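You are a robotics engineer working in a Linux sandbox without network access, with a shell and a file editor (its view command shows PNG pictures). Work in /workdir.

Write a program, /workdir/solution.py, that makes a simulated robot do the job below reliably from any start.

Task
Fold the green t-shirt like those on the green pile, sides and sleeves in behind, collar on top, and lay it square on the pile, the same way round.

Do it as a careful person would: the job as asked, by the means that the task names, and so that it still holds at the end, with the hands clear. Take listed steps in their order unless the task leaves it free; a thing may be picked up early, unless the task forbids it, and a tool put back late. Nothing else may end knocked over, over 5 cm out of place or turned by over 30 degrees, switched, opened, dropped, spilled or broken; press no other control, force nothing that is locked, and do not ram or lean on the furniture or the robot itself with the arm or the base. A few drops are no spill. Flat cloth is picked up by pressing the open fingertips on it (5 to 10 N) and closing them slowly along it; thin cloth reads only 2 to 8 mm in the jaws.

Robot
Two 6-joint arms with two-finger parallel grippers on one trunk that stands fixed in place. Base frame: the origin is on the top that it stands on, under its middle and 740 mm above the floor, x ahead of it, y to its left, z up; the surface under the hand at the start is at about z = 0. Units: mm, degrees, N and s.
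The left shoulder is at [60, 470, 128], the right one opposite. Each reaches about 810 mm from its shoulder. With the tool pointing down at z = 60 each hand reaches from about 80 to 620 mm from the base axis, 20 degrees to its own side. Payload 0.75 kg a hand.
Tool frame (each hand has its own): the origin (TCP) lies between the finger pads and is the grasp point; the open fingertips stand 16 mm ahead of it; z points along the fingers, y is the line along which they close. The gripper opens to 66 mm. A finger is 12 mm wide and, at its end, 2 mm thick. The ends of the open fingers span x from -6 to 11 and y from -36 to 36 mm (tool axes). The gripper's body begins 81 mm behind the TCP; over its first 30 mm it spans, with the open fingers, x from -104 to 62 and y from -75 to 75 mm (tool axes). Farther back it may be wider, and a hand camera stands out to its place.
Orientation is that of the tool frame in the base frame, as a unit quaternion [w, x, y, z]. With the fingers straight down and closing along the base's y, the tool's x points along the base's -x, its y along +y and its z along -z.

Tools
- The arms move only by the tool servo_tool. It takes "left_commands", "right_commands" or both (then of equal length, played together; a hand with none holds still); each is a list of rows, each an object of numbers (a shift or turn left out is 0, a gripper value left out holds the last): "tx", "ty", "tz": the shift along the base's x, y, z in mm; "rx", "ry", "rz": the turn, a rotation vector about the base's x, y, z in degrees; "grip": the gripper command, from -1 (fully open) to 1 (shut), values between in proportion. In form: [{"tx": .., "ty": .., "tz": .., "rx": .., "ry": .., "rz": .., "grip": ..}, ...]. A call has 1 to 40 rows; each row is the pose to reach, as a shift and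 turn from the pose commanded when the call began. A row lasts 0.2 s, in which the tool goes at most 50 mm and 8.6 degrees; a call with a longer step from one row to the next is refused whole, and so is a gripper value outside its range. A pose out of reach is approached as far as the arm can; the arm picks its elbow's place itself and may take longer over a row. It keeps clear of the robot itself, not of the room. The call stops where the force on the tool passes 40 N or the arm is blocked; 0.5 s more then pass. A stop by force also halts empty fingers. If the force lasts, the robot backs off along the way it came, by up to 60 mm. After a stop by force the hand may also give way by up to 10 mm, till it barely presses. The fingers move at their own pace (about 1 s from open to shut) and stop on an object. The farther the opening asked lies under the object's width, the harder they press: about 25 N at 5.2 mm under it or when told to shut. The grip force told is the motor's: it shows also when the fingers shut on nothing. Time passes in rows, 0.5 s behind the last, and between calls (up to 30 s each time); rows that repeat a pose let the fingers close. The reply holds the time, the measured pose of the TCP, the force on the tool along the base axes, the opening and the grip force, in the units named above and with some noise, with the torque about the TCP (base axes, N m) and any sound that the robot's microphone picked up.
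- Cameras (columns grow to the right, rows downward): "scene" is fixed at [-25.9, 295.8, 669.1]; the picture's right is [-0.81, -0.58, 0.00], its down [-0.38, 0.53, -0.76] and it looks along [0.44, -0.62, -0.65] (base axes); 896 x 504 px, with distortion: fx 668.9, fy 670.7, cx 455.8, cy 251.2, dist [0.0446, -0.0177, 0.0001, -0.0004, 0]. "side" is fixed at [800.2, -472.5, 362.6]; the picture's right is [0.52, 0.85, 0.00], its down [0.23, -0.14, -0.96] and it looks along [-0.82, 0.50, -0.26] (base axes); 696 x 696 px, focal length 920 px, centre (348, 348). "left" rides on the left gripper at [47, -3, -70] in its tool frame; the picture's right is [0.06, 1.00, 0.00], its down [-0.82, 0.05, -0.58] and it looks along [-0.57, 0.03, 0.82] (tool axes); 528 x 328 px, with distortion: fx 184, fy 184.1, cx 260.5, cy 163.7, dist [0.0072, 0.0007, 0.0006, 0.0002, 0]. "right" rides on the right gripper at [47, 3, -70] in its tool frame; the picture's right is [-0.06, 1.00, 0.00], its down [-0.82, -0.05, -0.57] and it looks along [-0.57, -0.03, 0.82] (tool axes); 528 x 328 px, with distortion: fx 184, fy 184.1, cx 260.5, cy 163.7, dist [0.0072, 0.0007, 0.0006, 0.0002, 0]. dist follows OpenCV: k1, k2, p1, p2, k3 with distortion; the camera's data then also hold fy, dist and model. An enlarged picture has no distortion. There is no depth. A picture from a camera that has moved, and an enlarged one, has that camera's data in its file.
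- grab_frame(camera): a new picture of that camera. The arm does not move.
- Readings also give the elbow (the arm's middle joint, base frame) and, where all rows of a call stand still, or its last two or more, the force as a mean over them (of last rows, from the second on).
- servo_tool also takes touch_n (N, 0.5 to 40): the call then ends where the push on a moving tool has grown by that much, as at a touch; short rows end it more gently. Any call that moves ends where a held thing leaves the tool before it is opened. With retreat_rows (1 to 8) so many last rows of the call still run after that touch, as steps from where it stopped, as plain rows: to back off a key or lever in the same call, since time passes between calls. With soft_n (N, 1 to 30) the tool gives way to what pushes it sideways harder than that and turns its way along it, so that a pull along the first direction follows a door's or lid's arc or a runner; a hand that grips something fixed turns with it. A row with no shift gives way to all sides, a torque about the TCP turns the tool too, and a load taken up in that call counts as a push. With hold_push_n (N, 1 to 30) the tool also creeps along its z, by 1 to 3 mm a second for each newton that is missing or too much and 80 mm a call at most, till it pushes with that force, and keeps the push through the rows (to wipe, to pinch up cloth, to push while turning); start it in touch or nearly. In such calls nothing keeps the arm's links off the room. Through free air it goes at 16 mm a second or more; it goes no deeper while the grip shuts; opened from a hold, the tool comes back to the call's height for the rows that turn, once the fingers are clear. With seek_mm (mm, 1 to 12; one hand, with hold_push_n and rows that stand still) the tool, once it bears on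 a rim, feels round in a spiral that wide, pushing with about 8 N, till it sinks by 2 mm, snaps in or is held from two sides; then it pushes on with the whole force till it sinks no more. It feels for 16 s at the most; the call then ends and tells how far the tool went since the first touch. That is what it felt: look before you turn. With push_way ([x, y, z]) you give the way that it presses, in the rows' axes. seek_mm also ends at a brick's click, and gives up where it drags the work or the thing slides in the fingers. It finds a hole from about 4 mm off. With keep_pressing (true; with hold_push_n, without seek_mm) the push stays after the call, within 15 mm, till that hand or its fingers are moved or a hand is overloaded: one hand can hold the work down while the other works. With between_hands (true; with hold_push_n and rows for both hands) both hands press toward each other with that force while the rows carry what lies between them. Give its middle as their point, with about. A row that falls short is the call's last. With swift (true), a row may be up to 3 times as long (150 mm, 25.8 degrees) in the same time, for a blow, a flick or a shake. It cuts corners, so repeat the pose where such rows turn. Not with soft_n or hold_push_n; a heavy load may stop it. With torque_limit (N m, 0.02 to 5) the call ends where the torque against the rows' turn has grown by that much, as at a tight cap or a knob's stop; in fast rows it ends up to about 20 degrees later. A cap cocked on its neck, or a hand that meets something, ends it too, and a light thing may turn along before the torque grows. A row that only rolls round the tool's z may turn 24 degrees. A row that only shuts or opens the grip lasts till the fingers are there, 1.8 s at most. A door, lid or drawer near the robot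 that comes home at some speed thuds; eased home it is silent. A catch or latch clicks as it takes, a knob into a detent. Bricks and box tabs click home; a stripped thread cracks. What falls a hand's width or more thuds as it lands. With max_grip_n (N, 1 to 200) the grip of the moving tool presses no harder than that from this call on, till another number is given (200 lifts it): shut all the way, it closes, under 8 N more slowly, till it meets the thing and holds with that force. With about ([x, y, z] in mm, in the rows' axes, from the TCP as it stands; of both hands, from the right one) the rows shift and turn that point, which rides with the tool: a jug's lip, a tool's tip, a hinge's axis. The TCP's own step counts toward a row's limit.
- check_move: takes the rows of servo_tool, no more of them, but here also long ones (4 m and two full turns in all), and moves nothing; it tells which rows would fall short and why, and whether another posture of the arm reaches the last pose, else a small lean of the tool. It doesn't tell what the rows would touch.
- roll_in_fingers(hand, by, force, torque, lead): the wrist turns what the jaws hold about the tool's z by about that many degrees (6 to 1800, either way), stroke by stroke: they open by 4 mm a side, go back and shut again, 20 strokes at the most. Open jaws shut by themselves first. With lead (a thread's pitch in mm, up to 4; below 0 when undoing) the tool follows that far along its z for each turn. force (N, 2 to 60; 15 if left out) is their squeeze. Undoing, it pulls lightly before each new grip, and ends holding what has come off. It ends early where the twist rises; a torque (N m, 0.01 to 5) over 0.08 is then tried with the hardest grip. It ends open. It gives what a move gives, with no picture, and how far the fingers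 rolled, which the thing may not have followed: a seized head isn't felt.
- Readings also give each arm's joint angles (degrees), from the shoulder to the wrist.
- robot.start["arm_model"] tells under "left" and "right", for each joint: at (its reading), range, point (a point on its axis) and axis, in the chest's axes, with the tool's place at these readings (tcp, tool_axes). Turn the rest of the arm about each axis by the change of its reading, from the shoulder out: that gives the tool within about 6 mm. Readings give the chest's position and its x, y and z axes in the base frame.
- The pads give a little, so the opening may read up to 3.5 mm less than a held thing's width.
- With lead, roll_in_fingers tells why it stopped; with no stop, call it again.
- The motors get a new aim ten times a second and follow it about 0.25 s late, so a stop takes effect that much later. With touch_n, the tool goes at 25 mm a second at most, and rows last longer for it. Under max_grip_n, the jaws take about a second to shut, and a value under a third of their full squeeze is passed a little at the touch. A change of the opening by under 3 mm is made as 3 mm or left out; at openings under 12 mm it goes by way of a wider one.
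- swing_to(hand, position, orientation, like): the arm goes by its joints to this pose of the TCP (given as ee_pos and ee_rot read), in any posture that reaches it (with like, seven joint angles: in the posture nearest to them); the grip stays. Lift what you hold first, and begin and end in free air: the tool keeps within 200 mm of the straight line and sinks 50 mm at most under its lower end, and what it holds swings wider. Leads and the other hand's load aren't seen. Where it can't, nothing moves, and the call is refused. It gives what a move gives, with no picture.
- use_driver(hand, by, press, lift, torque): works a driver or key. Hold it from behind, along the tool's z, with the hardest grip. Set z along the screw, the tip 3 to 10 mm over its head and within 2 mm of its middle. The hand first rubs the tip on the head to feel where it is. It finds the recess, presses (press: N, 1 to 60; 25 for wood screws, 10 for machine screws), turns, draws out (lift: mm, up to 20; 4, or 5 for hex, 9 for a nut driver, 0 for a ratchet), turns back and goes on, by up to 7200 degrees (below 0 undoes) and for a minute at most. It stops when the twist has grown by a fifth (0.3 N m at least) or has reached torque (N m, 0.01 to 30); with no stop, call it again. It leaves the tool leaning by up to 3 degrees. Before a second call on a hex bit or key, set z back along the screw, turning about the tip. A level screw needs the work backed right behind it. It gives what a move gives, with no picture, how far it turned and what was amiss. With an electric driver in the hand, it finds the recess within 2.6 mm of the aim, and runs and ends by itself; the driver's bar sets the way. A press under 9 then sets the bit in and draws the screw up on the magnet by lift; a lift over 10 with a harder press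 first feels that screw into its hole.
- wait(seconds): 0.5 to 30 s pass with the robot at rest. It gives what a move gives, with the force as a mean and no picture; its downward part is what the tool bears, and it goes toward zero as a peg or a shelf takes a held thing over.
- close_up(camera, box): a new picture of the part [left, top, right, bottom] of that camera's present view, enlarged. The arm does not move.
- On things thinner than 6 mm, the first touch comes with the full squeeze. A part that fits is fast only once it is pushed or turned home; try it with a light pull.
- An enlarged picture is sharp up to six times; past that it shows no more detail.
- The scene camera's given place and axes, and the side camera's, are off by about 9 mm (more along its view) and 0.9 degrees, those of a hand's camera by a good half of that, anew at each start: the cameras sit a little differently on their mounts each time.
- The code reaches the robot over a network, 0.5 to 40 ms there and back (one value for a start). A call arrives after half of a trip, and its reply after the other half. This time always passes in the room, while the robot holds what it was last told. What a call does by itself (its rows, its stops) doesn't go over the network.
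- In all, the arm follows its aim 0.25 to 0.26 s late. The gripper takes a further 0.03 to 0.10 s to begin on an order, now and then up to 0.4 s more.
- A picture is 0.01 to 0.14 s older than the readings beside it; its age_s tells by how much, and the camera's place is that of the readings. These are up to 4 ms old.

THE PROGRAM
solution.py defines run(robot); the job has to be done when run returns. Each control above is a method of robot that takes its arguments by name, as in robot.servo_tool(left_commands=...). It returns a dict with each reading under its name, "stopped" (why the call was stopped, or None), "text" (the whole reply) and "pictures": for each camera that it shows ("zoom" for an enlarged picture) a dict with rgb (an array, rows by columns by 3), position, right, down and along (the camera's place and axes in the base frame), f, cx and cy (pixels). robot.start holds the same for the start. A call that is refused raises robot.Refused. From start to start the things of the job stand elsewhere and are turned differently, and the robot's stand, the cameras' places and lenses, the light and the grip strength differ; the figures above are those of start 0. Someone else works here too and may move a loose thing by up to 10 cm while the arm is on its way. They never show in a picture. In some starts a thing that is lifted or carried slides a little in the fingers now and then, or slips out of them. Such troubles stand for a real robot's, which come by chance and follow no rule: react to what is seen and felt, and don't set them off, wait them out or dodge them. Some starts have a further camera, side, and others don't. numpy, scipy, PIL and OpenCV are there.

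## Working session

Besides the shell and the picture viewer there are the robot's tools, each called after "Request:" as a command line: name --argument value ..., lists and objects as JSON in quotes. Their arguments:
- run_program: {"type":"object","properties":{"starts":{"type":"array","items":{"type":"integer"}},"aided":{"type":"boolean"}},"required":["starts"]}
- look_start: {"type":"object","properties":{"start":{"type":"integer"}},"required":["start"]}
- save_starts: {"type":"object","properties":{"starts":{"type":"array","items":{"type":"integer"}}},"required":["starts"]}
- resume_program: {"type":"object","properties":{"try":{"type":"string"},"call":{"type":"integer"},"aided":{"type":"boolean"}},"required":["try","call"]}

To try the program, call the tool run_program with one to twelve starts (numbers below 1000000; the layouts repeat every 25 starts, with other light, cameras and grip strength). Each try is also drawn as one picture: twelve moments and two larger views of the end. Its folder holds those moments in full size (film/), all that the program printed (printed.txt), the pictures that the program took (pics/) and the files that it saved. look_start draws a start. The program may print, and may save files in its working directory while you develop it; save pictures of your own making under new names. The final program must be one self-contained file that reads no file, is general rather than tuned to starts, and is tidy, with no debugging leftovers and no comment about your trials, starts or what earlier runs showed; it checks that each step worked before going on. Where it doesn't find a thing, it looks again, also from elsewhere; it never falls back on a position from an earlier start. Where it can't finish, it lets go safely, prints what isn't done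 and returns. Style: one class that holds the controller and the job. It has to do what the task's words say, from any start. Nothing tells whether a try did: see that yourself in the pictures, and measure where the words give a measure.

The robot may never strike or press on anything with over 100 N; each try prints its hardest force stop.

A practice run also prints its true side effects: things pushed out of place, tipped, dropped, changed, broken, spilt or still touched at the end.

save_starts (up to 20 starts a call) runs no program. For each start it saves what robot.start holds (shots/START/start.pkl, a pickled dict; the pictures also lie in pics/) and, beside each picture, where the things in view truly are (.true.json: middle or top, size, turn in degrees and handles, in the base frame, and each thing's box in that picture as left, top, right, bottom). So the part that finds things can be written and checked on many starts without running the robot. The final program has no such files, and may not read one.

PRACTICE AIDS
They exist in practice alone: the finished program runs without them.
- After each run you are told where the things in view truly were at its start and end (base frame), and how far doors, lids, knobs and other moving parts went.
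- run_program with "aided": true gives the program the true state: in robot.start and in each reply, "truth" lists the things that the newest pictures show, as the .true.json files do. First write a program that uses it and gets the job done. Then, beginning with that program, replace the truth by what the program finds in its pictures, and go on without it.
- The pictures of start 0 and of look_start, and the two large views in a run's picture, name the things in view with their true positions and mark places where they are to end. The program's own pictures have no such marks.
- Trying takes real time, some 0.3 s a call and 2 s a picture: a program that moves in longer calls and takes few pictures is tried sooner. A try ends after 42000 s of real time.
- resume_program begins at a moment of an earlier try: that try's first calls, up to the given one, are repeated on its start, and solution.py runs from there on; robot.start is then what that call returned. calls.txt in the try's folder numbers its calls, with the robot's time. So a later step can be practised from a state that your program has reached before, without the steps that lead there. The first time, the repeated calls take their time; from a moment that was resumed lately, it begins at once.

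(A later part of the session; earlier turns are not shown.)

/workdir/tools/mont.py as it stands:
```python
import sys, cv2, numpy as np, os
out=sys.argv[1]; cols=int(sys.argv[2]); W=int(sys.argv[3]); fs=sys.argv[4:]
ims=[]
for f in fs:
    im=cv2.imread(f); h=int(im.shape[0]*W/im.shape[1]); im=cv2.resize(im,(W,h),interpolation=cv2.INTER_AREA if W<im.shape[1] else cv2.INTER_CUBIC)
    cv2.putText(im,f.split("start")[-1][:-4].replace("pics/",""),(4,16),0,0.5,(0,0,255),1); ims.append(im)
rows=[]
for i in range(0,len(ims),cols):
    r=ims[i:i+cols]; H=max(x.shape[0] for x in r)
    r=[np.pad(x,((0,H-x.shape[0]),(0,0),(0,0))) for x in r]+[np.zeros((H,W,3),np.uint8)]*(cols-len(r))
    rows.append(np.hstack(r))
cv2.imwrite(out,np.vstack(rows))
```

```bash
cd /workdir && cat src/job.py
```

```text
    def survey_shirt(self):
        """Find the open shirt. Its outline, seen from eight poses, also shows the errors of both arms."""
        tour = {"right": [[-155, 0, 284, 0, 0, 0], [15, -150, 145, 90, 0, 0],
                          [195, 0, 185, 175, 5, 9], [15, -30, 185, -70, 0, 10]],
                "left": [[-155, 100, 284, 0, 0, 0], [15, 150, 145, -90, 0, 0],
                         [135, 100, 135, -170, 10, -17], [15, 70, 185, 80, 0, -20]]}
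        self.park(*HANDS)
        for _ in range(3):
            shirt, views = self.spot_shirt(), []
            middle = np.r_[shirt[:2], 0, 0, 0, 0]
            for hand, places in tour.items():
                for place in places:
                    views.append(self.look_from(hand, middle + place))
                    views[-1]["border"] = self.border(views[-1])
                    shirt = self.adjust(views, shirt, (60, 40, 25, 12))
                self.park(hand)
            self.shirt = self.adjust(views, shirt, (8, 5, 5))
            if min(view["matched"] for view in views) >= 60:
                return
            self.errors = {hand: np.zeros(12) for hand in HANDS}
        raise RuntimeError("the views of the open shirt do not agree")

    def spot_shirt(self):
        """Search the table for the open shirt; gives its rough place."""
        for hand, y in (("right", -100), ("right", -250), ("left", 100)):
            shirt = self.match_shirt(self.look_from(hand, [130, y, 284, 0, 0, 0]))
            if shirt is None:
                self.park(hand)
            elif abs(shirt[2]) > 35:
                raise RuntimeError("the shirt's neck does not point toward the robot")
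            else:
                return shirt
        raise RuntimeError("no open green t-shirt was seen")

    def overlook(self, hand):
        """Look over the whole shirt and, while enough of its outline shows, take up any shift of it."""
        view = self.look_from(hand, np.r_[self.on_shirt(-155, 50 + 50 * SIDE[hand]), 284, self.shirt[2], 0, 0])
        view["border"] = self.border(view)
        shirt = self.adjust([view], self.shirt, (20, 10, 6), fit_arms=False)
        if view["matched"] < 70:
            rough = self.match_shirt(view)
            if rough is not None:
                shirt = self.adjust([view], np.r_[rough[:3], self.shirt[3:]], (40, 20, 10, 6), fit_arms=False)
        if view["matched"] >= 70:
            self.shirt = shirt
        return view

    def on_shirt(self, along, across):
        return self.shirt[:2] + np.array([along, across]) @ self.axes(self.shirt[2])

    def open_area(self, view, grid, heading, height):
        """The grid points that the open shirt covers in a view, with a rim round them."""
        eye = self.camera_pose(view)[:3, 3]
        seen = eye[:2] + (self.outline(self.shirt) - eye[:2]) * (eye[2] - height) / (eye[2] - CLOTH_Z)
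        corners = np.int32((seen - grid[0, 0]) @ self.axes(heading).T / STEP)[:, ::-1].copy()
        area = cv2.fillPoly(np.zeros(grid.shape[:2], np.uint8), [corners], 1)
        return cv2.polylines(area, [corners], True, 1, thickness=11) > 0

    def cloth_beyond(self, view, side, line):
        """The shirt's points (along, outward) that lie clearly outside a side's fold line."""
        grid = self.grid(self.shirt[:2], self.shirt[2], 260, 300, STEP)
        cloth = (self.plan_view(view, grid, 6)[1] > 0) & self.open_area(view, grid, self.shirt[2], 6)
        cloth = cv2.morphologyEx(np.uint8(cloth), cv2.MORPH_OPEN, np.ones((7, 7))) > 0
        points = (grid[cloth] - self.shirt[:2]) @ self.axes(self.shirt[2]).T * [1, side]
        return points[points[:, 1] > line + 25]

    # ------------------------------------------------------------------ folded things

    def patches(self, view, middle, heading, height):
        """The table points of each green patch round a place, but for the shirt while the pile is sought."""
        grid = self.grid(np.asarray(middle, float), heading, 330, 330, STEP)
        green = cv2.morphologyEx(np.uint8(self.plan_view(view, grid, height)[1] > 0), cv2.MORPH_OPEN, np.ones((2, 2)))
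        if self.pile is None:
            green[self.open_area(view, grid, heading, height)] = 0
        count, labels = cv2.connectedComponents(cv2.morphologyEx(green, cv2.MORPH_CLOSE, np.ones((25, 3))))
        patches = [grid[(labels == label) & (green > 0)] for label in range(1, count)]
        return [points for points in patches if len(points) * STEP ** 2 > 12000]

    def measure(self, view, middle, heading, height):
        """The box round the folded thing nearest to a place, with the thing's points in the box's axes, or None."""
        patches = self.patches(view, middle, heading, height)
        points = min(patches, key=lambda patch: np.linalg.norm(patch.mean(axis=0) - middle), default=None)
        if points is None or np.linalg.norm(points.mean(axis=0) - middle) > 160:
            return None

        def area(angle):
            return np.prod(np.ptp(np.percentile(points[::3] @ self.axes(angle).T, [1.5, 98.5], axis=0), axis=0))

        heading = min(heading + np.arange(-44, 45, 4.0), key=area)
        heading = min(heading + np.arange(-3, 3.1, 0.5), key=area)
        box = SimpleNamespace(heading=heading, height=height, view=view, points=points @ self.axes(heading).T)
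        near, far = np.sort(box.points[:, 0])[[2, -3]] + [-2, 2]
        right, left = self.extent(box, ACROSS, near + 20, far - 20)
        centre = np.array([near + far, right + left]) / 2
        box.middle, box.length, box.width = centre @ self.axes(heading), far - near, left - right
        box.points -= centre
        return box

    @staticmethod
    def extent(box, axis, start, end):
        """Where the thing in a box begins and ends along one axis, over a stretch of the other."""
        stations = np.arange(start, end + 1, 4)
        cuts = [box.points[abs(box.points[:, 1 - axis] - station) < 2, axis] for station in stations]
        ends = [(cut.min() - 0.5, cut.max() + 0.5) for cut in cuts if len(cut)]
        return np.median(ends, axis=0) if ends else np.zeros(2)

    def sides_of(self, box, start, end):
        """A thing's right and left side over a stretch, each as the hand on that side sees it from close above."""
        sides = dict(zip(("right", "left"), self.extent(box, ACROSS, start, end)))
        spots = {hand: self.on_box(box, (start + end) / 2, across) for hand, across in sides.items()}
        self.go({hand: [np.r_[spot, z, box.heading, 0, 0] for z in (110, 58)] for hand, spot in spots.items()},
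                grips=dict.fromkeys(HANDS, OPENING))
        self.state = self.robot.wait(seconds=0.5)
        for hand, spot in spots.items():
            grid = self.grid(spot, box.heading, (end - start) / 2, 30, 1.0)
            cloth = self.plan_view(self.look(hand), grid, box.height)[1] > 0
            beyond = 30.5 - np.median(cloth[:, ::-SIDE[hand]].argmax(axis=1))
            if abs(beyond) < 25:
                sides[hand] += SIDE[hand] * beyond
        return np.array(list(sides.values()))

    def collar_lead(self, box):
        """Above 0 where the collar is at a box's far end: the neck line is hollow between its tips, a fold is not."""
        stations = np.arange(-64, 65, 4)
        ends = np.array([self.extent(box, ALONG, station, station) for station in stations]) * [-1, 1]
        tips = (ends[stations > 30].max(axis=0) + ends[stations < -30].max(axis=0)) / 2
        hollows = np.clip(tips - ends[abs(stations) <= 40], 0, None)
        near, far = np.ma.masked_greater(hollows, 25).mean(axis=0).filled(0)
        return far - near

    def collar_tips(self, view, pile, height):
        """How far out from the pile's middle the left and the right tip of the collar on top of it lie."""
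        grid = self.grid(self.on_box(pile, 20 - pile.length / 2, 0), pile.heading, 60, 72, 1.0)
        cloth = self.plan_view(view, grid, height)[1] > 0
        edge = np.where(cloth.any(axis=0), cloth.argmax(axis=0), len(cloth))
        edge = cv2.GaussianBlur(edge[None].astype(float), (0, 0), 1.5)[0]
        return np.array([10 + edge[72 + 10 * side::side].argmin() for side in SIDE.values()])

    def on_box(self, box, along, across):
        return box.middle + np.array([along, across]) @ self.axes(box.heading)

    def inspect(self, hand, middle, heading, height, what):
        """Measure a folded thing from above, following it if it is not where it was thought."""
        for shift in (0, 0, 0, SIDE[hand] * 100, 0, -SIDE[hand] * 100, 0):
            spot = middle + shift * self.way(heading + 90)
            place = np.r_[spot - 48 * self.way(heading), 235 + height, heading, -10 * self.way(heading)]
            box = self.measure(self.look_from(hand, place), spot, heading, height)
            if box is not None:
                if not shift and np.linalg.norm(box.middle - middle) < 25 and abs(box.heading - heading) < 12:
                    return box
                middle, heading = box.middle, box.heading
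        raise RuntimeError(f"the {what} was not found")

    def top_of(self, box):
        """A thing's height, from the level at which a second view of its print agrees best with the first."""
        place = np.r_[self.on_box(box, 45, -80), 235 + box.height, box.heading, -10 * self.way(box.heading)]
        views = box.view, self.look_from("left", place)
        grid = self.grid(box.middle, box.heading, 0.42 * box.length, 0.42 * box.width, STEP)

        def likeness(height):
            (first, seen), (second, also_seen) = (self.plan_view(view, grid, height) for view in views)
            both = cv2.erode(np.uint8((seen != 0) & (also_seen != 0)), np.ones((5, 5))) > 0
            return np.corrcoef(first[both].sum(axis=1), second[both].sum(axis=1))[0, 1] if both.sum() > 500 else -1

        return max(np.arange(10.0, 130.0, 2.0), key=likeness) + 5

    def find_pile(self):
        """Find the green patch that is not the open shirt, and measure it and its height."""
        for place in ([200, 300, 260, 0, 0, 0], [230, 150, 260, 0, 0, 0], [300, 400, 260, 0, 0, 0]):
            patches = self.patches(self.look_from("left", place), [330, 250], 0, 30)
            if patches:
                pile = self.inspect("left", max(patches, key=len).mean(axis=0), 0.0, 30, "pile")
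                self.top = self.top_of(pile)
                self.pile = self.measure(pile.view, pile.middle, pile.heading, self.top - 10) or pile
                if self.collar_lead(self.pile) > 4:
                    raise RuntimeError("the pile's collars point away from the robot")
                return
        raise RuntimeError("no green pile was seen")

    # ------------------------------------------------------------------ grips

    def pinch(self, spots, opening):
        """Pinch an edge. A spot is (the inner finger's point, the heading over the edge, yaw, lean)."""
        def place(hand, width, above=0):
            point, outward, yaw, lean = spots[hand]
            return np.r_[point + self.way(outward) * max(width, 6) / 2, 6 + above, yaw, lean]

        return self.shut(place, spots, opening, 5)

    def clamp(self, spots):
        """Take all layers of an edge: the inner finger pins them while the outer one sweeps along the table."""
        def place(hand, width, above=0):
            point, outward, yaw = spots[hand]
            half = max(width, 6) / 2
            tilt = np.arcsin(min(3 / half, 0.42))
            return np.r_[point + self.way(outward) * half * np.cos(tilt), above + 10 - half * np.sin(tilt),
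                         yaw, -self.way(outward) * np.degrees(tilt)]

        return self.shut(place, spots, 62, 10)

    def shut(self, place, hands, opening, count):
        """Come down on the cloth and close along it."""
        widths = [opening] * 3 + list(np.linspace(opening, 0, count + 1)[1:]) + [0, 0]
        self.go({hand: [place(hand, opening, 80), place(hand, opening, 26)] for hand in hands},
                grips=dict.fromkeys(hands, opening))
        done = (self.move({hand: [place(hand, opening)] for hand in hands}, speed=15)
                and self.play({hand: [place(hand, width) for width in widths] for hand in hands},
                              dict.fromkeys(hands, widths), hold_push_n=7, push_way=[0, 0, -1]))
        for hand in hands:
            self.aim[hand][2, 3] = self.reading(hand)[2, 3] - 8 * done
            self.taken[hand] = self.aimed(hand) * [1, 1, 0, 1, 1, 1] + [0, 0, 6, 0, 0, 0]
        return done

    def holds(self, least):
        """Whether each hand that has shut has at least this much cloth in its jaws."""
        return all(least <= self.state[hand + "_width"] < 14 for hand in self.taken)

    def carry(self, steps, speed):
        """Take the held cloth through steps of one place a hand."""
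        return self.go({hand: [step[hand] for step in steps] for hand in self.taken}, speed=speed, free=False)

    def let_go(self, shift):
        """Open on the spot and draw the fingers off along the way that the held edge has to fall."""
        ends, self.taken = {hand: self.aimed(hand) for hand in self.taken}, {}
        self.play({hand: [end] * 3 + [self.reachable(hand, end + np.r_[shift * share, 0, 0, 0], 2)
                                      for share in (0.3, 0.6, 1)] for hand, end in ends.items()},
                  dict.fromkeys(ends, 36))
        self.go({hand: [end + np.r_[shift + 50 * UP, 0, 0, 0]] for hand, end in ends.items()})

    def put_back(self):
        """Bring what the hands still hold back to where they took it, and let go."""
        self.go({hand: self.arc(self.aimed(hand), place + np.r_[8 * UP, 0, 0, 0], 0.4, 4)
                 for hand, place in self.taken.items()}, speed=30, free=False)
        self.let_go(25 * UP)

    @staticmethod
    def arc(start, end, rise, count):
        """Places along an arc whose height is this share of half its span."""
        shares = np.arange(1, count + 1) / count
        places = start + (end - start) * (0.3 * (1 - np.cos(np.pi * shares)) + 0.4 * shares)[:, None]
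        places[:, 2] += rise * np.linalg.norm((end - start)[:2]) / 2 * np.sin(np.pi * shares)
        return places

    # ------------------------------------------------------------------ the folds

    def fold_side(self, hand):
        """Swing the cuff across the back, which takes the whole side over; then fold in what still lies outside."""
        side, line = SIDE[hand], (self.pile.width + EASE) / 2
        half = self.shirt[3:].reshape(-1, 2)
        cuff = half[CUFF_TOP] + 0.43 * (half[CUFF_LOW] - half[CUFF_TOP]) - [0, 20]
        for tries_left in range(4, -1, -1):
            outside = self.cloth_beyond(self.overlook(hand), side, line)
            if len(outside) * STEP ** 2 < 300:
                return
            if not tries_left:
                raise RuntimeError(f"the {hand} side does not stay folded")
            if np.linalg.norm(outside - cuff, axis=1).min() < 5:
                self.swing_over(hand, *cuff, line)
            else:
< truncated lines 261-266 >
...ding = SIDE[hand], self.shirt[2]
        spot = self.on_shirt(along, side * across), heading + 90 * side, heading, [0, 0]
        if not (self.pinch({hand: spot}, 36) and self.holds(0.8)):
            self.let_go(25 * UP)
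            return
        span, lean = 2 * (across - line), {"left": -40, "right": -20}[hand]
        start = self.taken[hand]
        end = self.reachable(hand, np.r_[self.on_shirt(along - 0.055 * span, side * (across - span)), CUFF_DROP[hand],
                                         heading, lean * self.way(heading + 90)], 0)
        last, rows = self.aim[hand][:3, 3], []
        for place, share in zip([*self.arc(start, end, 0.5, 2), end], (0.5, 1, 1)):
            place = np.r_[place[:3], start[3:] + (end[3:] - start[3:]) * share]
            step = self.motor_pose(hand, place)[:3, 3] - last
            place[:3] -= step * max(0, 1 - 147 / max(np.linalg.norm(step), 1))
            last = self.motor_pose(hand, place)[:3, 3]
            rows.append(place)
        self.play({hand: rows}, swift=True)
        self.let_go(np.r_[-12 * side * self.way(heading + 90), 30])

    def fold_sides(self):
        for hand in HANDS:
            self.fold_side(hand)
            if hand == "left":
                self.park(hand)

    def fold_half(self):
        """Carry the hem in both hands up to the shoulders."""
        for least in (1.5, 1.2, 0.7):
            strip = self.measure(self.overlook("right"), self.shirt[:2], self.shirt[2], 7)
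            if strip is None or strip.length < 1.7 * self.pile.length or strip.width > self.pile.width + 60:
                raise RuntimeError("the shirt does not lie in a straight strip")
            if self.carry_hem(strip, least):
                self.let_go(np.r_[-22 * self.way(strip.heading), 16])
                self.go({"left": [[220, 120, 150, -60, 0, 0], PARK["left"]], "right": [[200, -200, 150, 60, 0, 0]]})
                return self.check_packet(self.on_box(strip, -strip.length / 4, 0), strip.heading)
            self.put_back()
            self.park("left")
        raise RuntimeError("the hem could not be held")

    def carry_hem(self, strip, least):
        """Pinch both corners of the hem and bring them over the shoulders; tells whether they stayed in the jaws."""
        heading, neck = strip.heading, -strip.length / 2
        hem = self.extent(strip, ALONG, -16, 16)[1]
        stretches = (neck + 40, neck + 115), (hem - 70, hem - 15)
        self.narrowest = min(np.ptp(self.extent(strip, ACROSS, *stretch)) for stretch in stretches)
        shoulders, corners = (self.sides_of(strip, *stretch) for stretch in stretches)
        spread, lean = np.ptp(corners) / 2 - 24, {"left": -33, "right": 26}
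        self.go({hand: [np.r_[self.on_box(strip, hem - 50, side * 170), 110, heading - 90 * side, 0, -25 * side]]
                 for hand, side in SIDE.items()})
        if not self.pinch({hand: (self.on_box(strip, hem - 14, corners.mean() + side * spread), heading,
                                  heading - 90 * side, lean[hand] * self.way(heading + 90))
                           for hand, side in SIDE.items()}, 38):
            return False
        ends = {hand: np.r_[self.on_box(strip, neck + HEM_SHORT + 20, shoulders.mean() + side * spread), 18,
                            heading - 90 * side, np.array([-12, -25 * side]) @ self.axes(heading)]
                for hand, side in SIDE.items()}
        steps = [dict(zip(HANDS, places))
                 for places in zip(*(self.arc(self.taken[hand], ends[hand], 0.55, 8) for hand in HANDS))]
        return self.carry(steps[:1], 44) and self.holds(least) and self.carry(steps[1:], 44) and self.holds(0.5)

    def check_packet(self, middle, heading):
        """Measure the folded shirt, which has to be about as large as those on the pile."""
        self.packet = self.inspect("right", middle, heading, 12, "folded shirt")
        if self.packet.width > self.packet.length + 10:
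            heading = self.packet.heading - np.copysign(90, self.packet.heading)
            self.packet = self.inspect("right", self.packet.middle, heading, 12, "folded shirt")
        if abs(self.packet.length - self.pile.length) > 55 or abs(self.packet.width - self.pile.width) > 55:
            raise RuntimeError("the folded shirt is not of the pile's size")

    def turn_round(self):
        """Lead the folded shirt by its open end, under the fingertips, till its fold faces the robot."""
        facing, radius = self.packet.heading, 165
        for _ in range(4):
            lead = radius + 50 - self.packet.length / 2
            first, last = self.packet.middle + lead * self.way(facing), WORK_SPOT - lead * self.way(0)
            places = [np.r_[first + (last - first) * share - radius * self.way(heading), 12, heading, 0, 0]
                      for share, heading in zip(np.linspace(0, 1, 13), np.linspace(facing, 182, 13))]
            self.go({"right": [places[0] + np.r_[above * UP, 0, 0, 0] for above in (68, 23)]}, grips={"right": OPENING})
            self.go({"right": places[:1]}, speed=15)
            self.drag("right", [places[1:]], 3, 44)
            self.rise(["right"], 100)
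            self.check_packet(WORK_SPOT, 0.0)
            facing = self.packet.heading + 180 * (self.collar_lead(self.packet) > -2)
            if abs(facing - 180) < 12 and np.linalg.norm(self.packet.middle - WORK_SPOT) < 45:
                return
        raise RuntimeError("the folded shirt did not turn round")

    # ------------------------------------------------------------------ the pile

    def shift_pile(self, pile, y, heading):
        """Slide the pile to this y and heading; gives its new box."""
        for _ in range(3):
            most = 0.25 * abs(y - pile.middle[1])
            turned = pile.heading + np.clip(heading - pile.heading, -most, most)
            pile = self.inspect("left", self.push_pile(pile, y, turned), turned, pile.height, "pile")
            if abs(pile.middle[1] - y) < 15:
                return pile
        raise RuntimeError("the pile does not slide as pushed")

    def push_pile(self, pile, y, heading):
        """Push the pile by a long side with the open left fingers, along an arc; gives the arc's end."""
        headings = np.linspace(pile.heading, heading, 21)
        steps = [self.way(angle + 90) for angle in (headings[1:] + headings[:-1]) / 2]
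        track = np.cumsum([np.zeros(2), *steps], axis=0)
        track = pile.middle + track * (y - pile.middle[1]) / track[-1, 1]
        side = np.sign(pile.middle[1] - y)

        def place(index, gap, height=9):
            outward = side * self.way(headings[index] + 90)
            point = track[index] + outward * (self.pile.width / 2 + gap)
            return np.r_[point, height, headings[index] - 90, -15 * outward]

        stretches = [[place(index, 11 - 2 * side) for index in stretch]
                     for stretch in ([0], range(2, 7, 2), range(8, 15, 2), range(16, 21, 2))]
        self.go({"left": [place(0, 45, 150), place(0, 45, 70)]}, grips={"left": OPENING})
        self.go({"left": [place(0, 45)]}, speed=25)
        # Drawn toward the shoulder, the fingertips tend to climb the pile; pushed away, they would jam on the table.
        if side < 0:
            self.drag("left", stretches, 2, 22)
        else:
            for places in stretches:
                if not self.go({"left": places}, speed=22):
                    break
        here = self.where("left")
        back = -side * self.way(here[3])
        self.go({"left": [here + np.r_[out * back, up, 0, 0, 0] for out, up in ((30, 20), (42, 145))]})
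        return track[-1]

    def lay_on(self, pile):
        """Take the folded shirt by both sides of its open end, let it hang, and lay it collar up on the pile."""
        for more, least in ((0, 5.4), (4, 5.0), (8, 3.0)):
            self.check_packet(self.packet.middle, self.packet.heading)
            if self.carry_packet(self.packet, pile, HOLD_BACK + more, BITE + more, least):
                break
            self.put_back()
            self.park("left")
        else:
            raise RuntimeError("the folded shirt could not be held")
        path = (0, 0), (3, 4), (8, 8), (20, 12), (40, 16), (55, 34), (60, 70)
        self.taken, left = {}, self.way(pile.heading + 90)
        self.go({hand: [self.aimed(hand) + np.r_[side * out * left, up, 0, 0, 0] for out, up in path]
                 for hand, side in SIDE.items()}, grips=dict.fromkeys(HANDS, [12, 24, 36]), free=False)

    def carry_packet(self, packet, pile, back, depth, least):
        """Clamp the folded shirt, hang it over the pile's far end and lay it back; tells whether it stayed held."""
        station = packet.length / 2 - back
        overhang = np.ptp(self.extent(packet, ACROSS, station - 16, station + 4)) - self.narrowest
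        sides = self.sides_of(packet, station - 16, station + 4)
        centre, spread = sides.mean(), np.ptp(sides) / 2 - np.clip(overhang, 0, 10) - depth
        if not (self.clamp({hand: (self.on_box(packet, station, centre + side * spread), packet.heading + 90 * side,
                                   packet.heading) for hand, side in SIDE.items()}) and self.holds(least)):
            return False

        def both(box, along, across, height, roll, lean, low=False):
            return {hand: np.r_[self.on_box(box, along, across + side * (spread + TAUT[low])), height + low * SAG[hand],
                                box.heading - side * roll, -side * lean * self.way(box.heading + 90)]
                    for hand, side in SIDE.items()}

        hang, far, end = self.top + packet.length - back, packet.length / 2, 8 - station
        lift = [both(packet, station - 5, centre, 45, 20, 30)]
        cross = [both(packet, station - 25, centre, 110, 55, 56), both(packet, station - 60, centre, 190, 80, 70),
                 both(packet, station - 60, 60, hang + 32, 90, 72), both(pile, far + 10, 0, hang + 32, 90, 72)]
        lay = [both(pile, far + 5, -2, hang - 15, 90, 72), both(pile, far - 40, 0, hang - 30, 100, 66),
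               both(pile, far - 100, 3, hang - 85, 115, 55),
               both(pile, end + 35, 4, self.top + RELEASE + 38, 138, 38, low=True),
               both(pile, end, 4, self.top + RELEASE, 162, 33, low=True)]
        if not (self.carry(lift, 35) and self.holds(least - 0.4)):
            return False
        if not self.carry(cross, 35) and self.holds(1.0):
            self.carry(cross[-1:], 35)
        if not self.holds(1.0):
            return False
        if not self.carry(lay, 30):
            self.carry(lay[-1:], 30)
        return True

    def smooth(self, pile, along, starts, ends, **press):
        """Press on the top with both hands and stroke across it. Starts and ends are outward from its middle."""
        def both(outward, above, moving=False):
            return {hand: [np.r_[self.on_box(pile, along, side * out), self.top + STROKE + above + moving * SAG[hand],
                                 pile.heading - 90 * side, -side * 35 * self.way(pile.heading + 90)]]
                    for (hand, side), out in zip(SIDE.items(), np.broadcast_to(outward, 2))}

        self.go(both(100, 90, moving=True), grips=dict.fromkeys(HANDS, 24))
        self.go(both(starts, 40))
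        for _ in range(2):      # the second move takes out the lag of the first, so that both hands bear alike
            self.go(both(starts, 0), speed=12)
        if np.any(ends != starts):
            self.go(both(ends, 0, moving=True), speed=8, **press)
        self.go(both(ends + 6, 85, moving=True))

    def centre_collar(self, pile):
        """Stroke the collar's tips over those of the pile; gives the stack's box and how far they are left off."""
        due = self.collar_tips(pile.view, pile, self.top - 5).mean() + 2
        for tries_left in range(3, -1, -1):
            self.go({"right": [[300, -150, 200, 90, 0, 10]]})
            whole = self.inspect("left", pile.middle, pile.heading, self.top + 14, "pile")
            tips = self.collar_tips(whole.view, pile, whole.height)
            amiss = max(*abs(tips - due), np.sum(due - tips))   # off to a side, or puckered between the tips
            if amiss < 13 or not tries_left:
                return whole, amiss
            starts = np.minimum(tips + 9, 74)
            travel = np.clip(1.4 * (due - tips), -20, 42)       # the cloth follows the fingers only in part
            self.smooth(pile, -66, starts, starts + travel, hold_push_n=2, push_way=[0, 0, -1])

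    def check_stack(self, whole, pile):
        """The stack has to look as the pile did: as much print on top, the collar at the same end, no larger."""
        green = [len(box.points) * STEP ** 2 / (box.length * box.width) for box in (whole, pile)]
        if abs(green[0] - green[1]) > 0.09 or self.collar_lead(whole) > 4:
            raise RuntimeError("the shirt does not lie collar up on the pile")
        if whole.length > pile.length + 25 or whole.width > pile.width + 35:
            raise RuntimeError("the shirt stands out over the pile's edges")

    def stack(self):
        """Slide the pile to where both hands reach over it, lay the shirt on it, and slide it back to its place."""
        self.park("right")
        home = self.inspect("left", self.pile.middle, self.pile.heading, self.top - 10, "pile")
        whole = pile = self.shift_pile(home, *PILE_SPOT)
        try:
            self.lay_on(pile)
            self.smooth(pile, -62, 48, 74)
            self.smooth(pile, 82, 55, 55)
            whole, amiss = self.centre_collar(pile)
            if abs(whole.heading - pile.heading) < 10:      # the top shirt's slant is not that of the pile under it
                whole.heading = pile.heading
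        finally:
            if self.taken:
                self.put_back()
            self.park("right")
            whole = self.shift_pile(whole, home.middle[1], home.heading)
        self.check_stack(whole, pile)
        if amiss > 20:
            raise RuntimeError("the collar does not lie flat in the middle")

    # ------------------------------------------------------------------ the job

    def work(self):
        """Do the steps in their order. Whatever stops one, the hands let go and the rest is told."""
        steps = [("finding the shirt", self.survey_shirt), ("finding the pile", self.find_pile),
                 ("folding in the sides", self.fold_sides), ("folding the shirt in half", self.fold_half),
                 ("turning it round", self.turn_round), ("laying it on the pile", self.stack)]
        for index, (_, step) in enumerate(steps):
            try:
                step()
            except Exception as error:
                print(f"Stopped: {error}. Not done: {', '.join(name for name, _ in steps[index:])}.")
                if self.taken:
                    self.put_back()
                self.rise(HANDS, 60)
                break
        else:
            print("The shirt lies folded on the pile.")
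        self.park(*HANDS)
```

View /workdir/view/m.jpg

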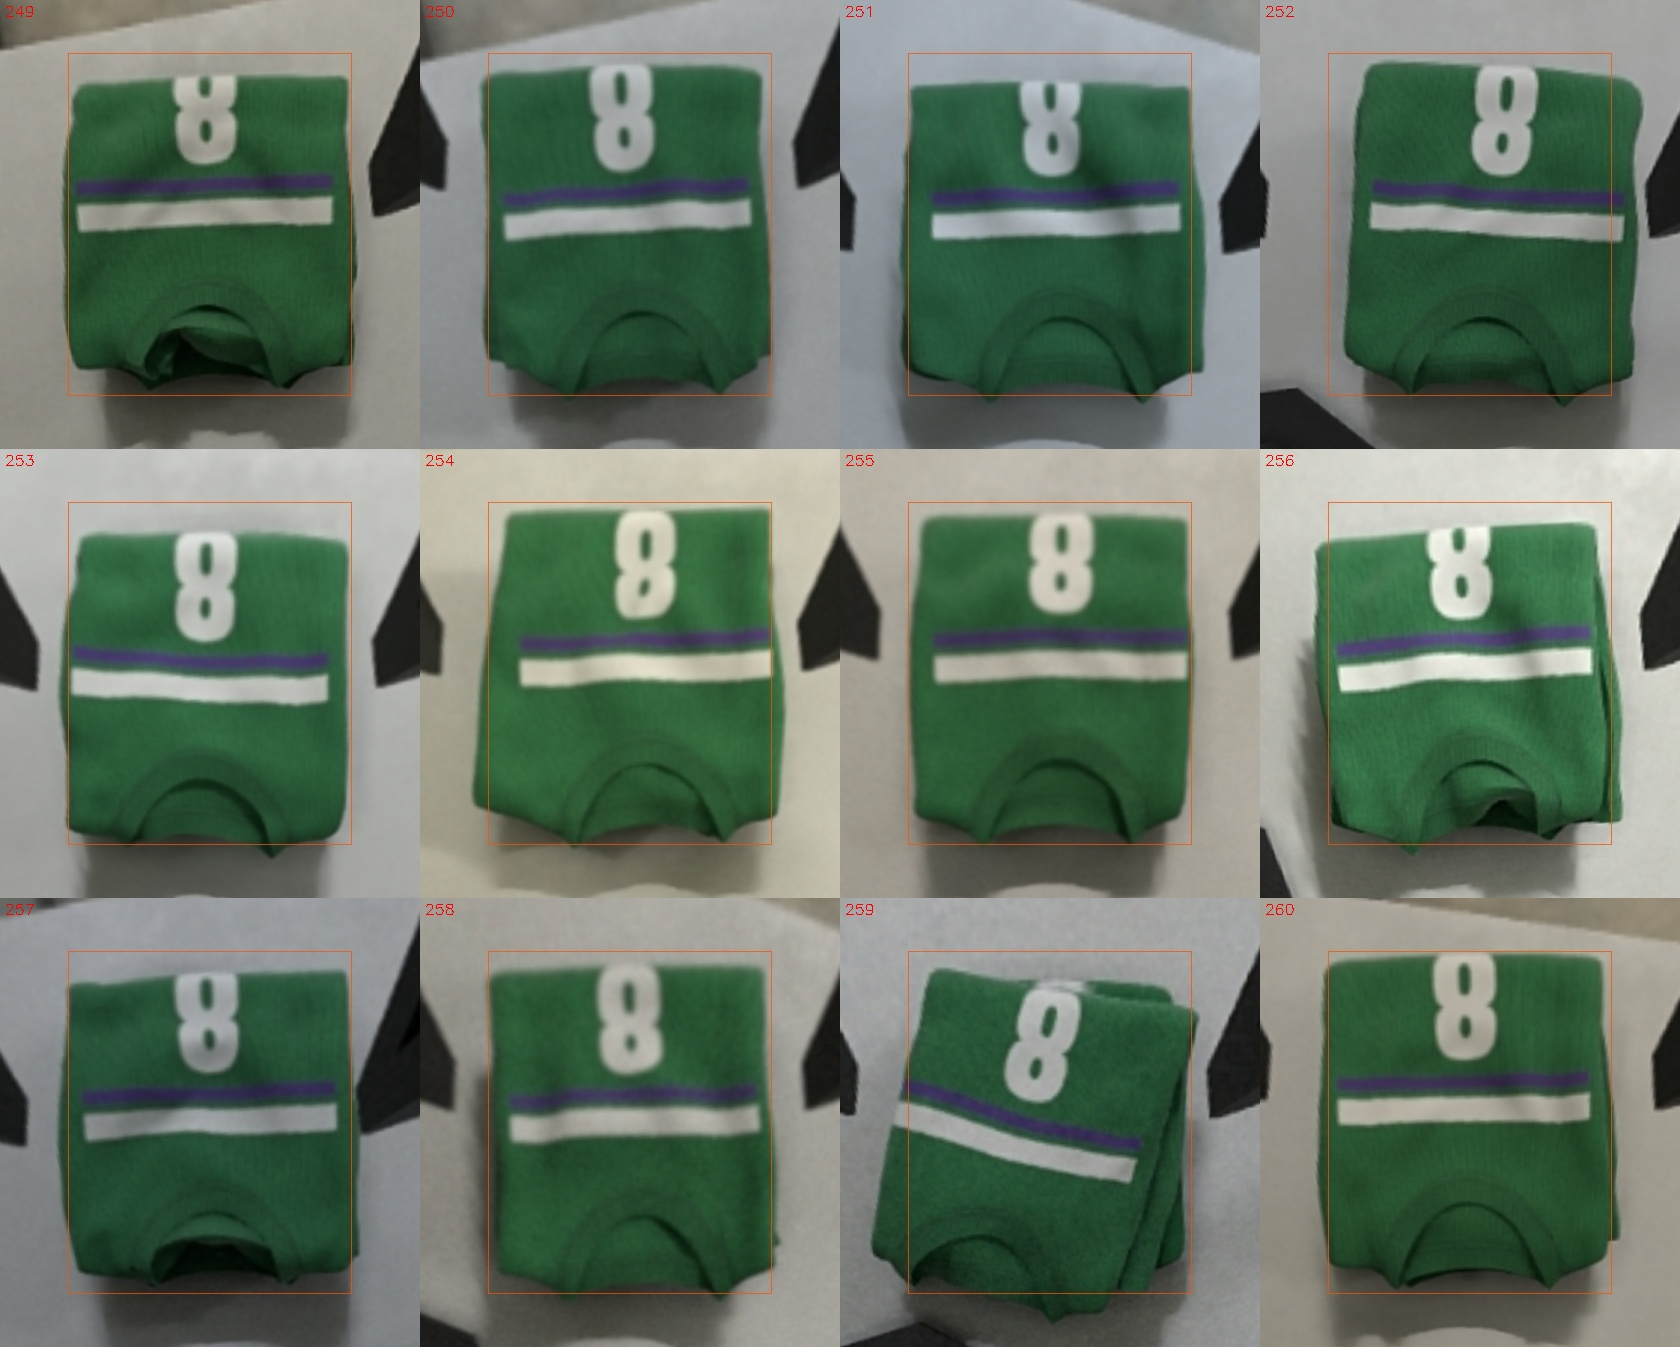

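```bash
cd /workdir && cat tools/replay.py; ls runs/045_start259 runs/045_start259/pics | head -80
```

```text
# usage: replay.py RUN start... : rectified overview pictures of an unaided try
import sys,glob,json,pickle,os,numpy as np,cv2
exec(open('/workdir/solution.py').read())
class R: pass
def pic(p):
    d=json.load(open(p[:-4]+'.json')); d['rgb']=cv2.imread(p)[...,::-1].copy(); return d
os.system('rm -rf /workdir/view/r; mkdir -p /workdir/view/r')
for n in map(int,sys.argv[2:]):
    d=f'/workdir/runs/{sys.argv[1]}_start{n}'
    r=R(); r.start=pickle.load(open(f'/workdir/shots/{n}/start.pkl','rb'))
    P=[p for p in sorted(glob.glob(d+'/pics/*.png')) if '/000_' not in p]; it=iter(P)
    f=ShirtFolder(r); f.park=lambda *a:None; f.look_from=lambda h,p: f.view_of(h,pic(next(it)))
    f.survey_shirt(); f.find_pile(); rest=list(it)[3:]
    print(n,'top',f.top,'pile',f.pile.middle,f.pile.heading)
    for p in rest[1:]:
        h=p.split('_')[-1][:-4]; v=f.view_of(h,pic(p)); c=f.camera_pose(v)
        if c[2,3]<250: continue
        z=7 if abs(c[2,3]-370)<15 and h=='right' else 12 if h=='right' else 32 if c[2,3]<362 else 56
        mid=c[:2,3]+[200 if z==7 else 90,0]; b=f.measure(v,mid,0,z)
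        if b is None: continue
        print('  ',p[-13:],z,b.middle.round(),b.heading,round(b.length),round(b.width))
        cv2.imwrite(f'/workdir/view/r/start{n}_{p.split("/")[-1][:3]}.jpg',f.plan_view(v,f.grid(b.middle,b.heading+180,250 if z==7 else 150,233 if z==7 else 140,.5),z)[0][...,::-1])
runs/045_start259:
calls.txt
film
film.png
pics
printed.txt
solution.py

runs/045_start259/pics:
000_left.json
000_left.png
000_right.json
000_right.png
000_scene.json
000_scene.png
000_side.json
000_side.png
005_right.json
005_right.png
008_right.json
008_right.png
012_right.json
012_right.png
015_right.json
015_right.png
019_right.json
019_right.png
024_left.json
024_left.png
027_left.json
027_left.png
031_left.json
031_left.png
035_left.json
035_left.png
040_left.json
040_left.png
043_left.json
043_left.png
047_left.json
047_left.png
050_left.json
050_left.png
054_left.json
054_left.png
065_left.json
065_left.png
070_right.json
070_right.png
081_right.json
081_right.png
084_right.json
084_right.png
088_right.json
088_right.png
089_left.json
089_left.png
092_right.json
092_right.png
093_left.json
093_left.png
108_right.json
108_right.png
118_right.json
118_right.png
123_left.json
123_left.png
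134_left.json
134_left.png
138_right.json
138_right.png
141_right.json
141_right.png
142_left.json
142_left.png
167_left.json
167_left.png
179_left.json
179_left.png
190_left.json
```

```bash
cd /workdir && python3 tools/replay.py 045 259 254 249 257 256 && ls view/r && python3 tools/mont.py view/m.jpg 6 300 view/r/start259* view/r/start254*
```

```text
259 top 41.0 pile [276.0986164  289.01414699] -15.5
   084_right.png 7 [295. -99.] 2.0 464 172
   108_right.png 12 [181. -97.] 0.0 234 179
   118_right.png 12 [ 254. -121.] -10.5 230 179
   /123_left.png 56 [270. 290.] -17.0 208 166
   /134_left.png 56 [254. 148.] 10.0 207 164
   138_right.png 12 [ 254. -121.] -10.0 229 181
   /167_left.png 56 [252. 155.] 3.0 216 188
   /179_left.png 56 [250. 157.] 1.5 222 188
   /190_left.png 56 [248. 157.] 2.0 225 188
   /201_left.png 56 [246. 158.] 2.0 231 188
   /214_left.png 56 [256. 298.] -26.5 236 188
254 top 39.0 pile [354.64855556 367.29480732] 2.0
   081_right.png 7 [ 289. -101.] 2.0 452 174
   106_right.png 12 [ 179. -105.] 4.5 237 186
   115_right.png 12 [ 250. -120.] -18.5 230 183
   119_right.png 12 [ 251. -118.] -17.5 230 186
   129_right.png 12 [ 257. -130.] -5.5 229 182
   /133_left.png 32 [355. 367.] 0.0 222 177
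   /145_left.png 56 [358. 142.] 9.5 206 163
   148_right.png 12 [ 257. -129.] -5.0 229 182
   /177_left.png 56 [367. 138.] 8.5 222 199
   /188_left.png 56 [365. 140.] 5.5 227 202
   /199_left.png 56 [364. 140.] 7.0 226 200
   /210_left.png 56 [364. 142.] 5.0 229 200
   /223_left.png 56 [358. 368.] 1.0 226 196
249 top 43.0 pile [378.90311443 238.96721527] -9.0
   081_right.png 7 [288. -99.] 1.5 462 178
   106_right.png 12 [178. -97.] 2.5 232 184
   115_right.png 12 [ 257. -134.] -3.5 225 186
   /120_left.png 32 [379. 239.] -10.0 223 179
   /131_left.png 56 [368. 146.] 9.5 207 165
   135_right.png 12 [ 258. -133.] -1.0 228 186
   /165_left.png 56 [369. 149.] 9.5 211 191
   /178_left.png 56 [376. 244.] -11.5 214 192
257 top 39.0 pile [349.56171549 387.55409187] -7.5
   081_right.png 7 [290. -96.] 1.5 457 183
   105_right.png 12 [182. -95.] 3.0 233 187
   115_right.png 12 [ 254. -129.] -6.0 229 189
   /120_left.png 56 [343. 389.] -7.0 207 163
   /132_left.png 56 [340. 146.] 8.5 205 162
   135_right.png 12 [ 253. -130.] -6.0 228 189
   /165_left.png 56 [343. 148.] 8.0 208 196
   /178_left.png 56 [346. 393.] -8.5 210 192
256 top 43.0 pile [321.05639238 311.03414588] 26.5
   084_right.png 7 [294. -99.] 1.0 458 180
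   109_right.png 12 [183. -94.] 3.5 227 190
   118_right.png 12 [ 258. -126.] -2.5 222 191
   /123_left.png 32 [321. 310.] 26.0 225 182
   /135_left.png 32 [366. 147.] 8.5 223 178
   138_right.png 12 [ 259. -127.] -2.0 222 191
   /168_left.png 56 [359. 149.] 13.5 215 195
   /181_left.png 56 [316. 321.] 28.5 217 195
start249_081.jpg
start249_106.jpg
start249_115.jpg
start249_120.jpg
start249_131.jpg
start249_135.jpg
start249_165.jpg
start249_178.jpg
start254_081.jpg
start254_106.jpg
start254_115.jpg
start254_119.jpg
start254_129.jpg
start254_133.jpg
start254_145.jpg
start254_148.jpg
start254_177.jpg
start254_188.jpg
start254_199.jpg
start254_210.jpg
start254_223.jpg
start256_084.jpg
start256_109.jpg
start256_118.jpg
start256_123.jpg
start256_135.jpg
start256_138.jpg
start256_168.jpg
start256_181.jpg
start257_081.jpg
start257_105.jpg
start257_115.jpg
start257_120.jpg
start257_132.jpg
start257_135.jpg
start257_165.jpg
start257_178.jpg
start259_084.jpg
start259_108.jpg
start259_118.jpg
start259_123.jpg
start259_134.jpg
start259_138.jpg
start259_167.jpg
start259_179.jpg
start259_190.jpg
start259_201.jpg
start259_214.jpg
```

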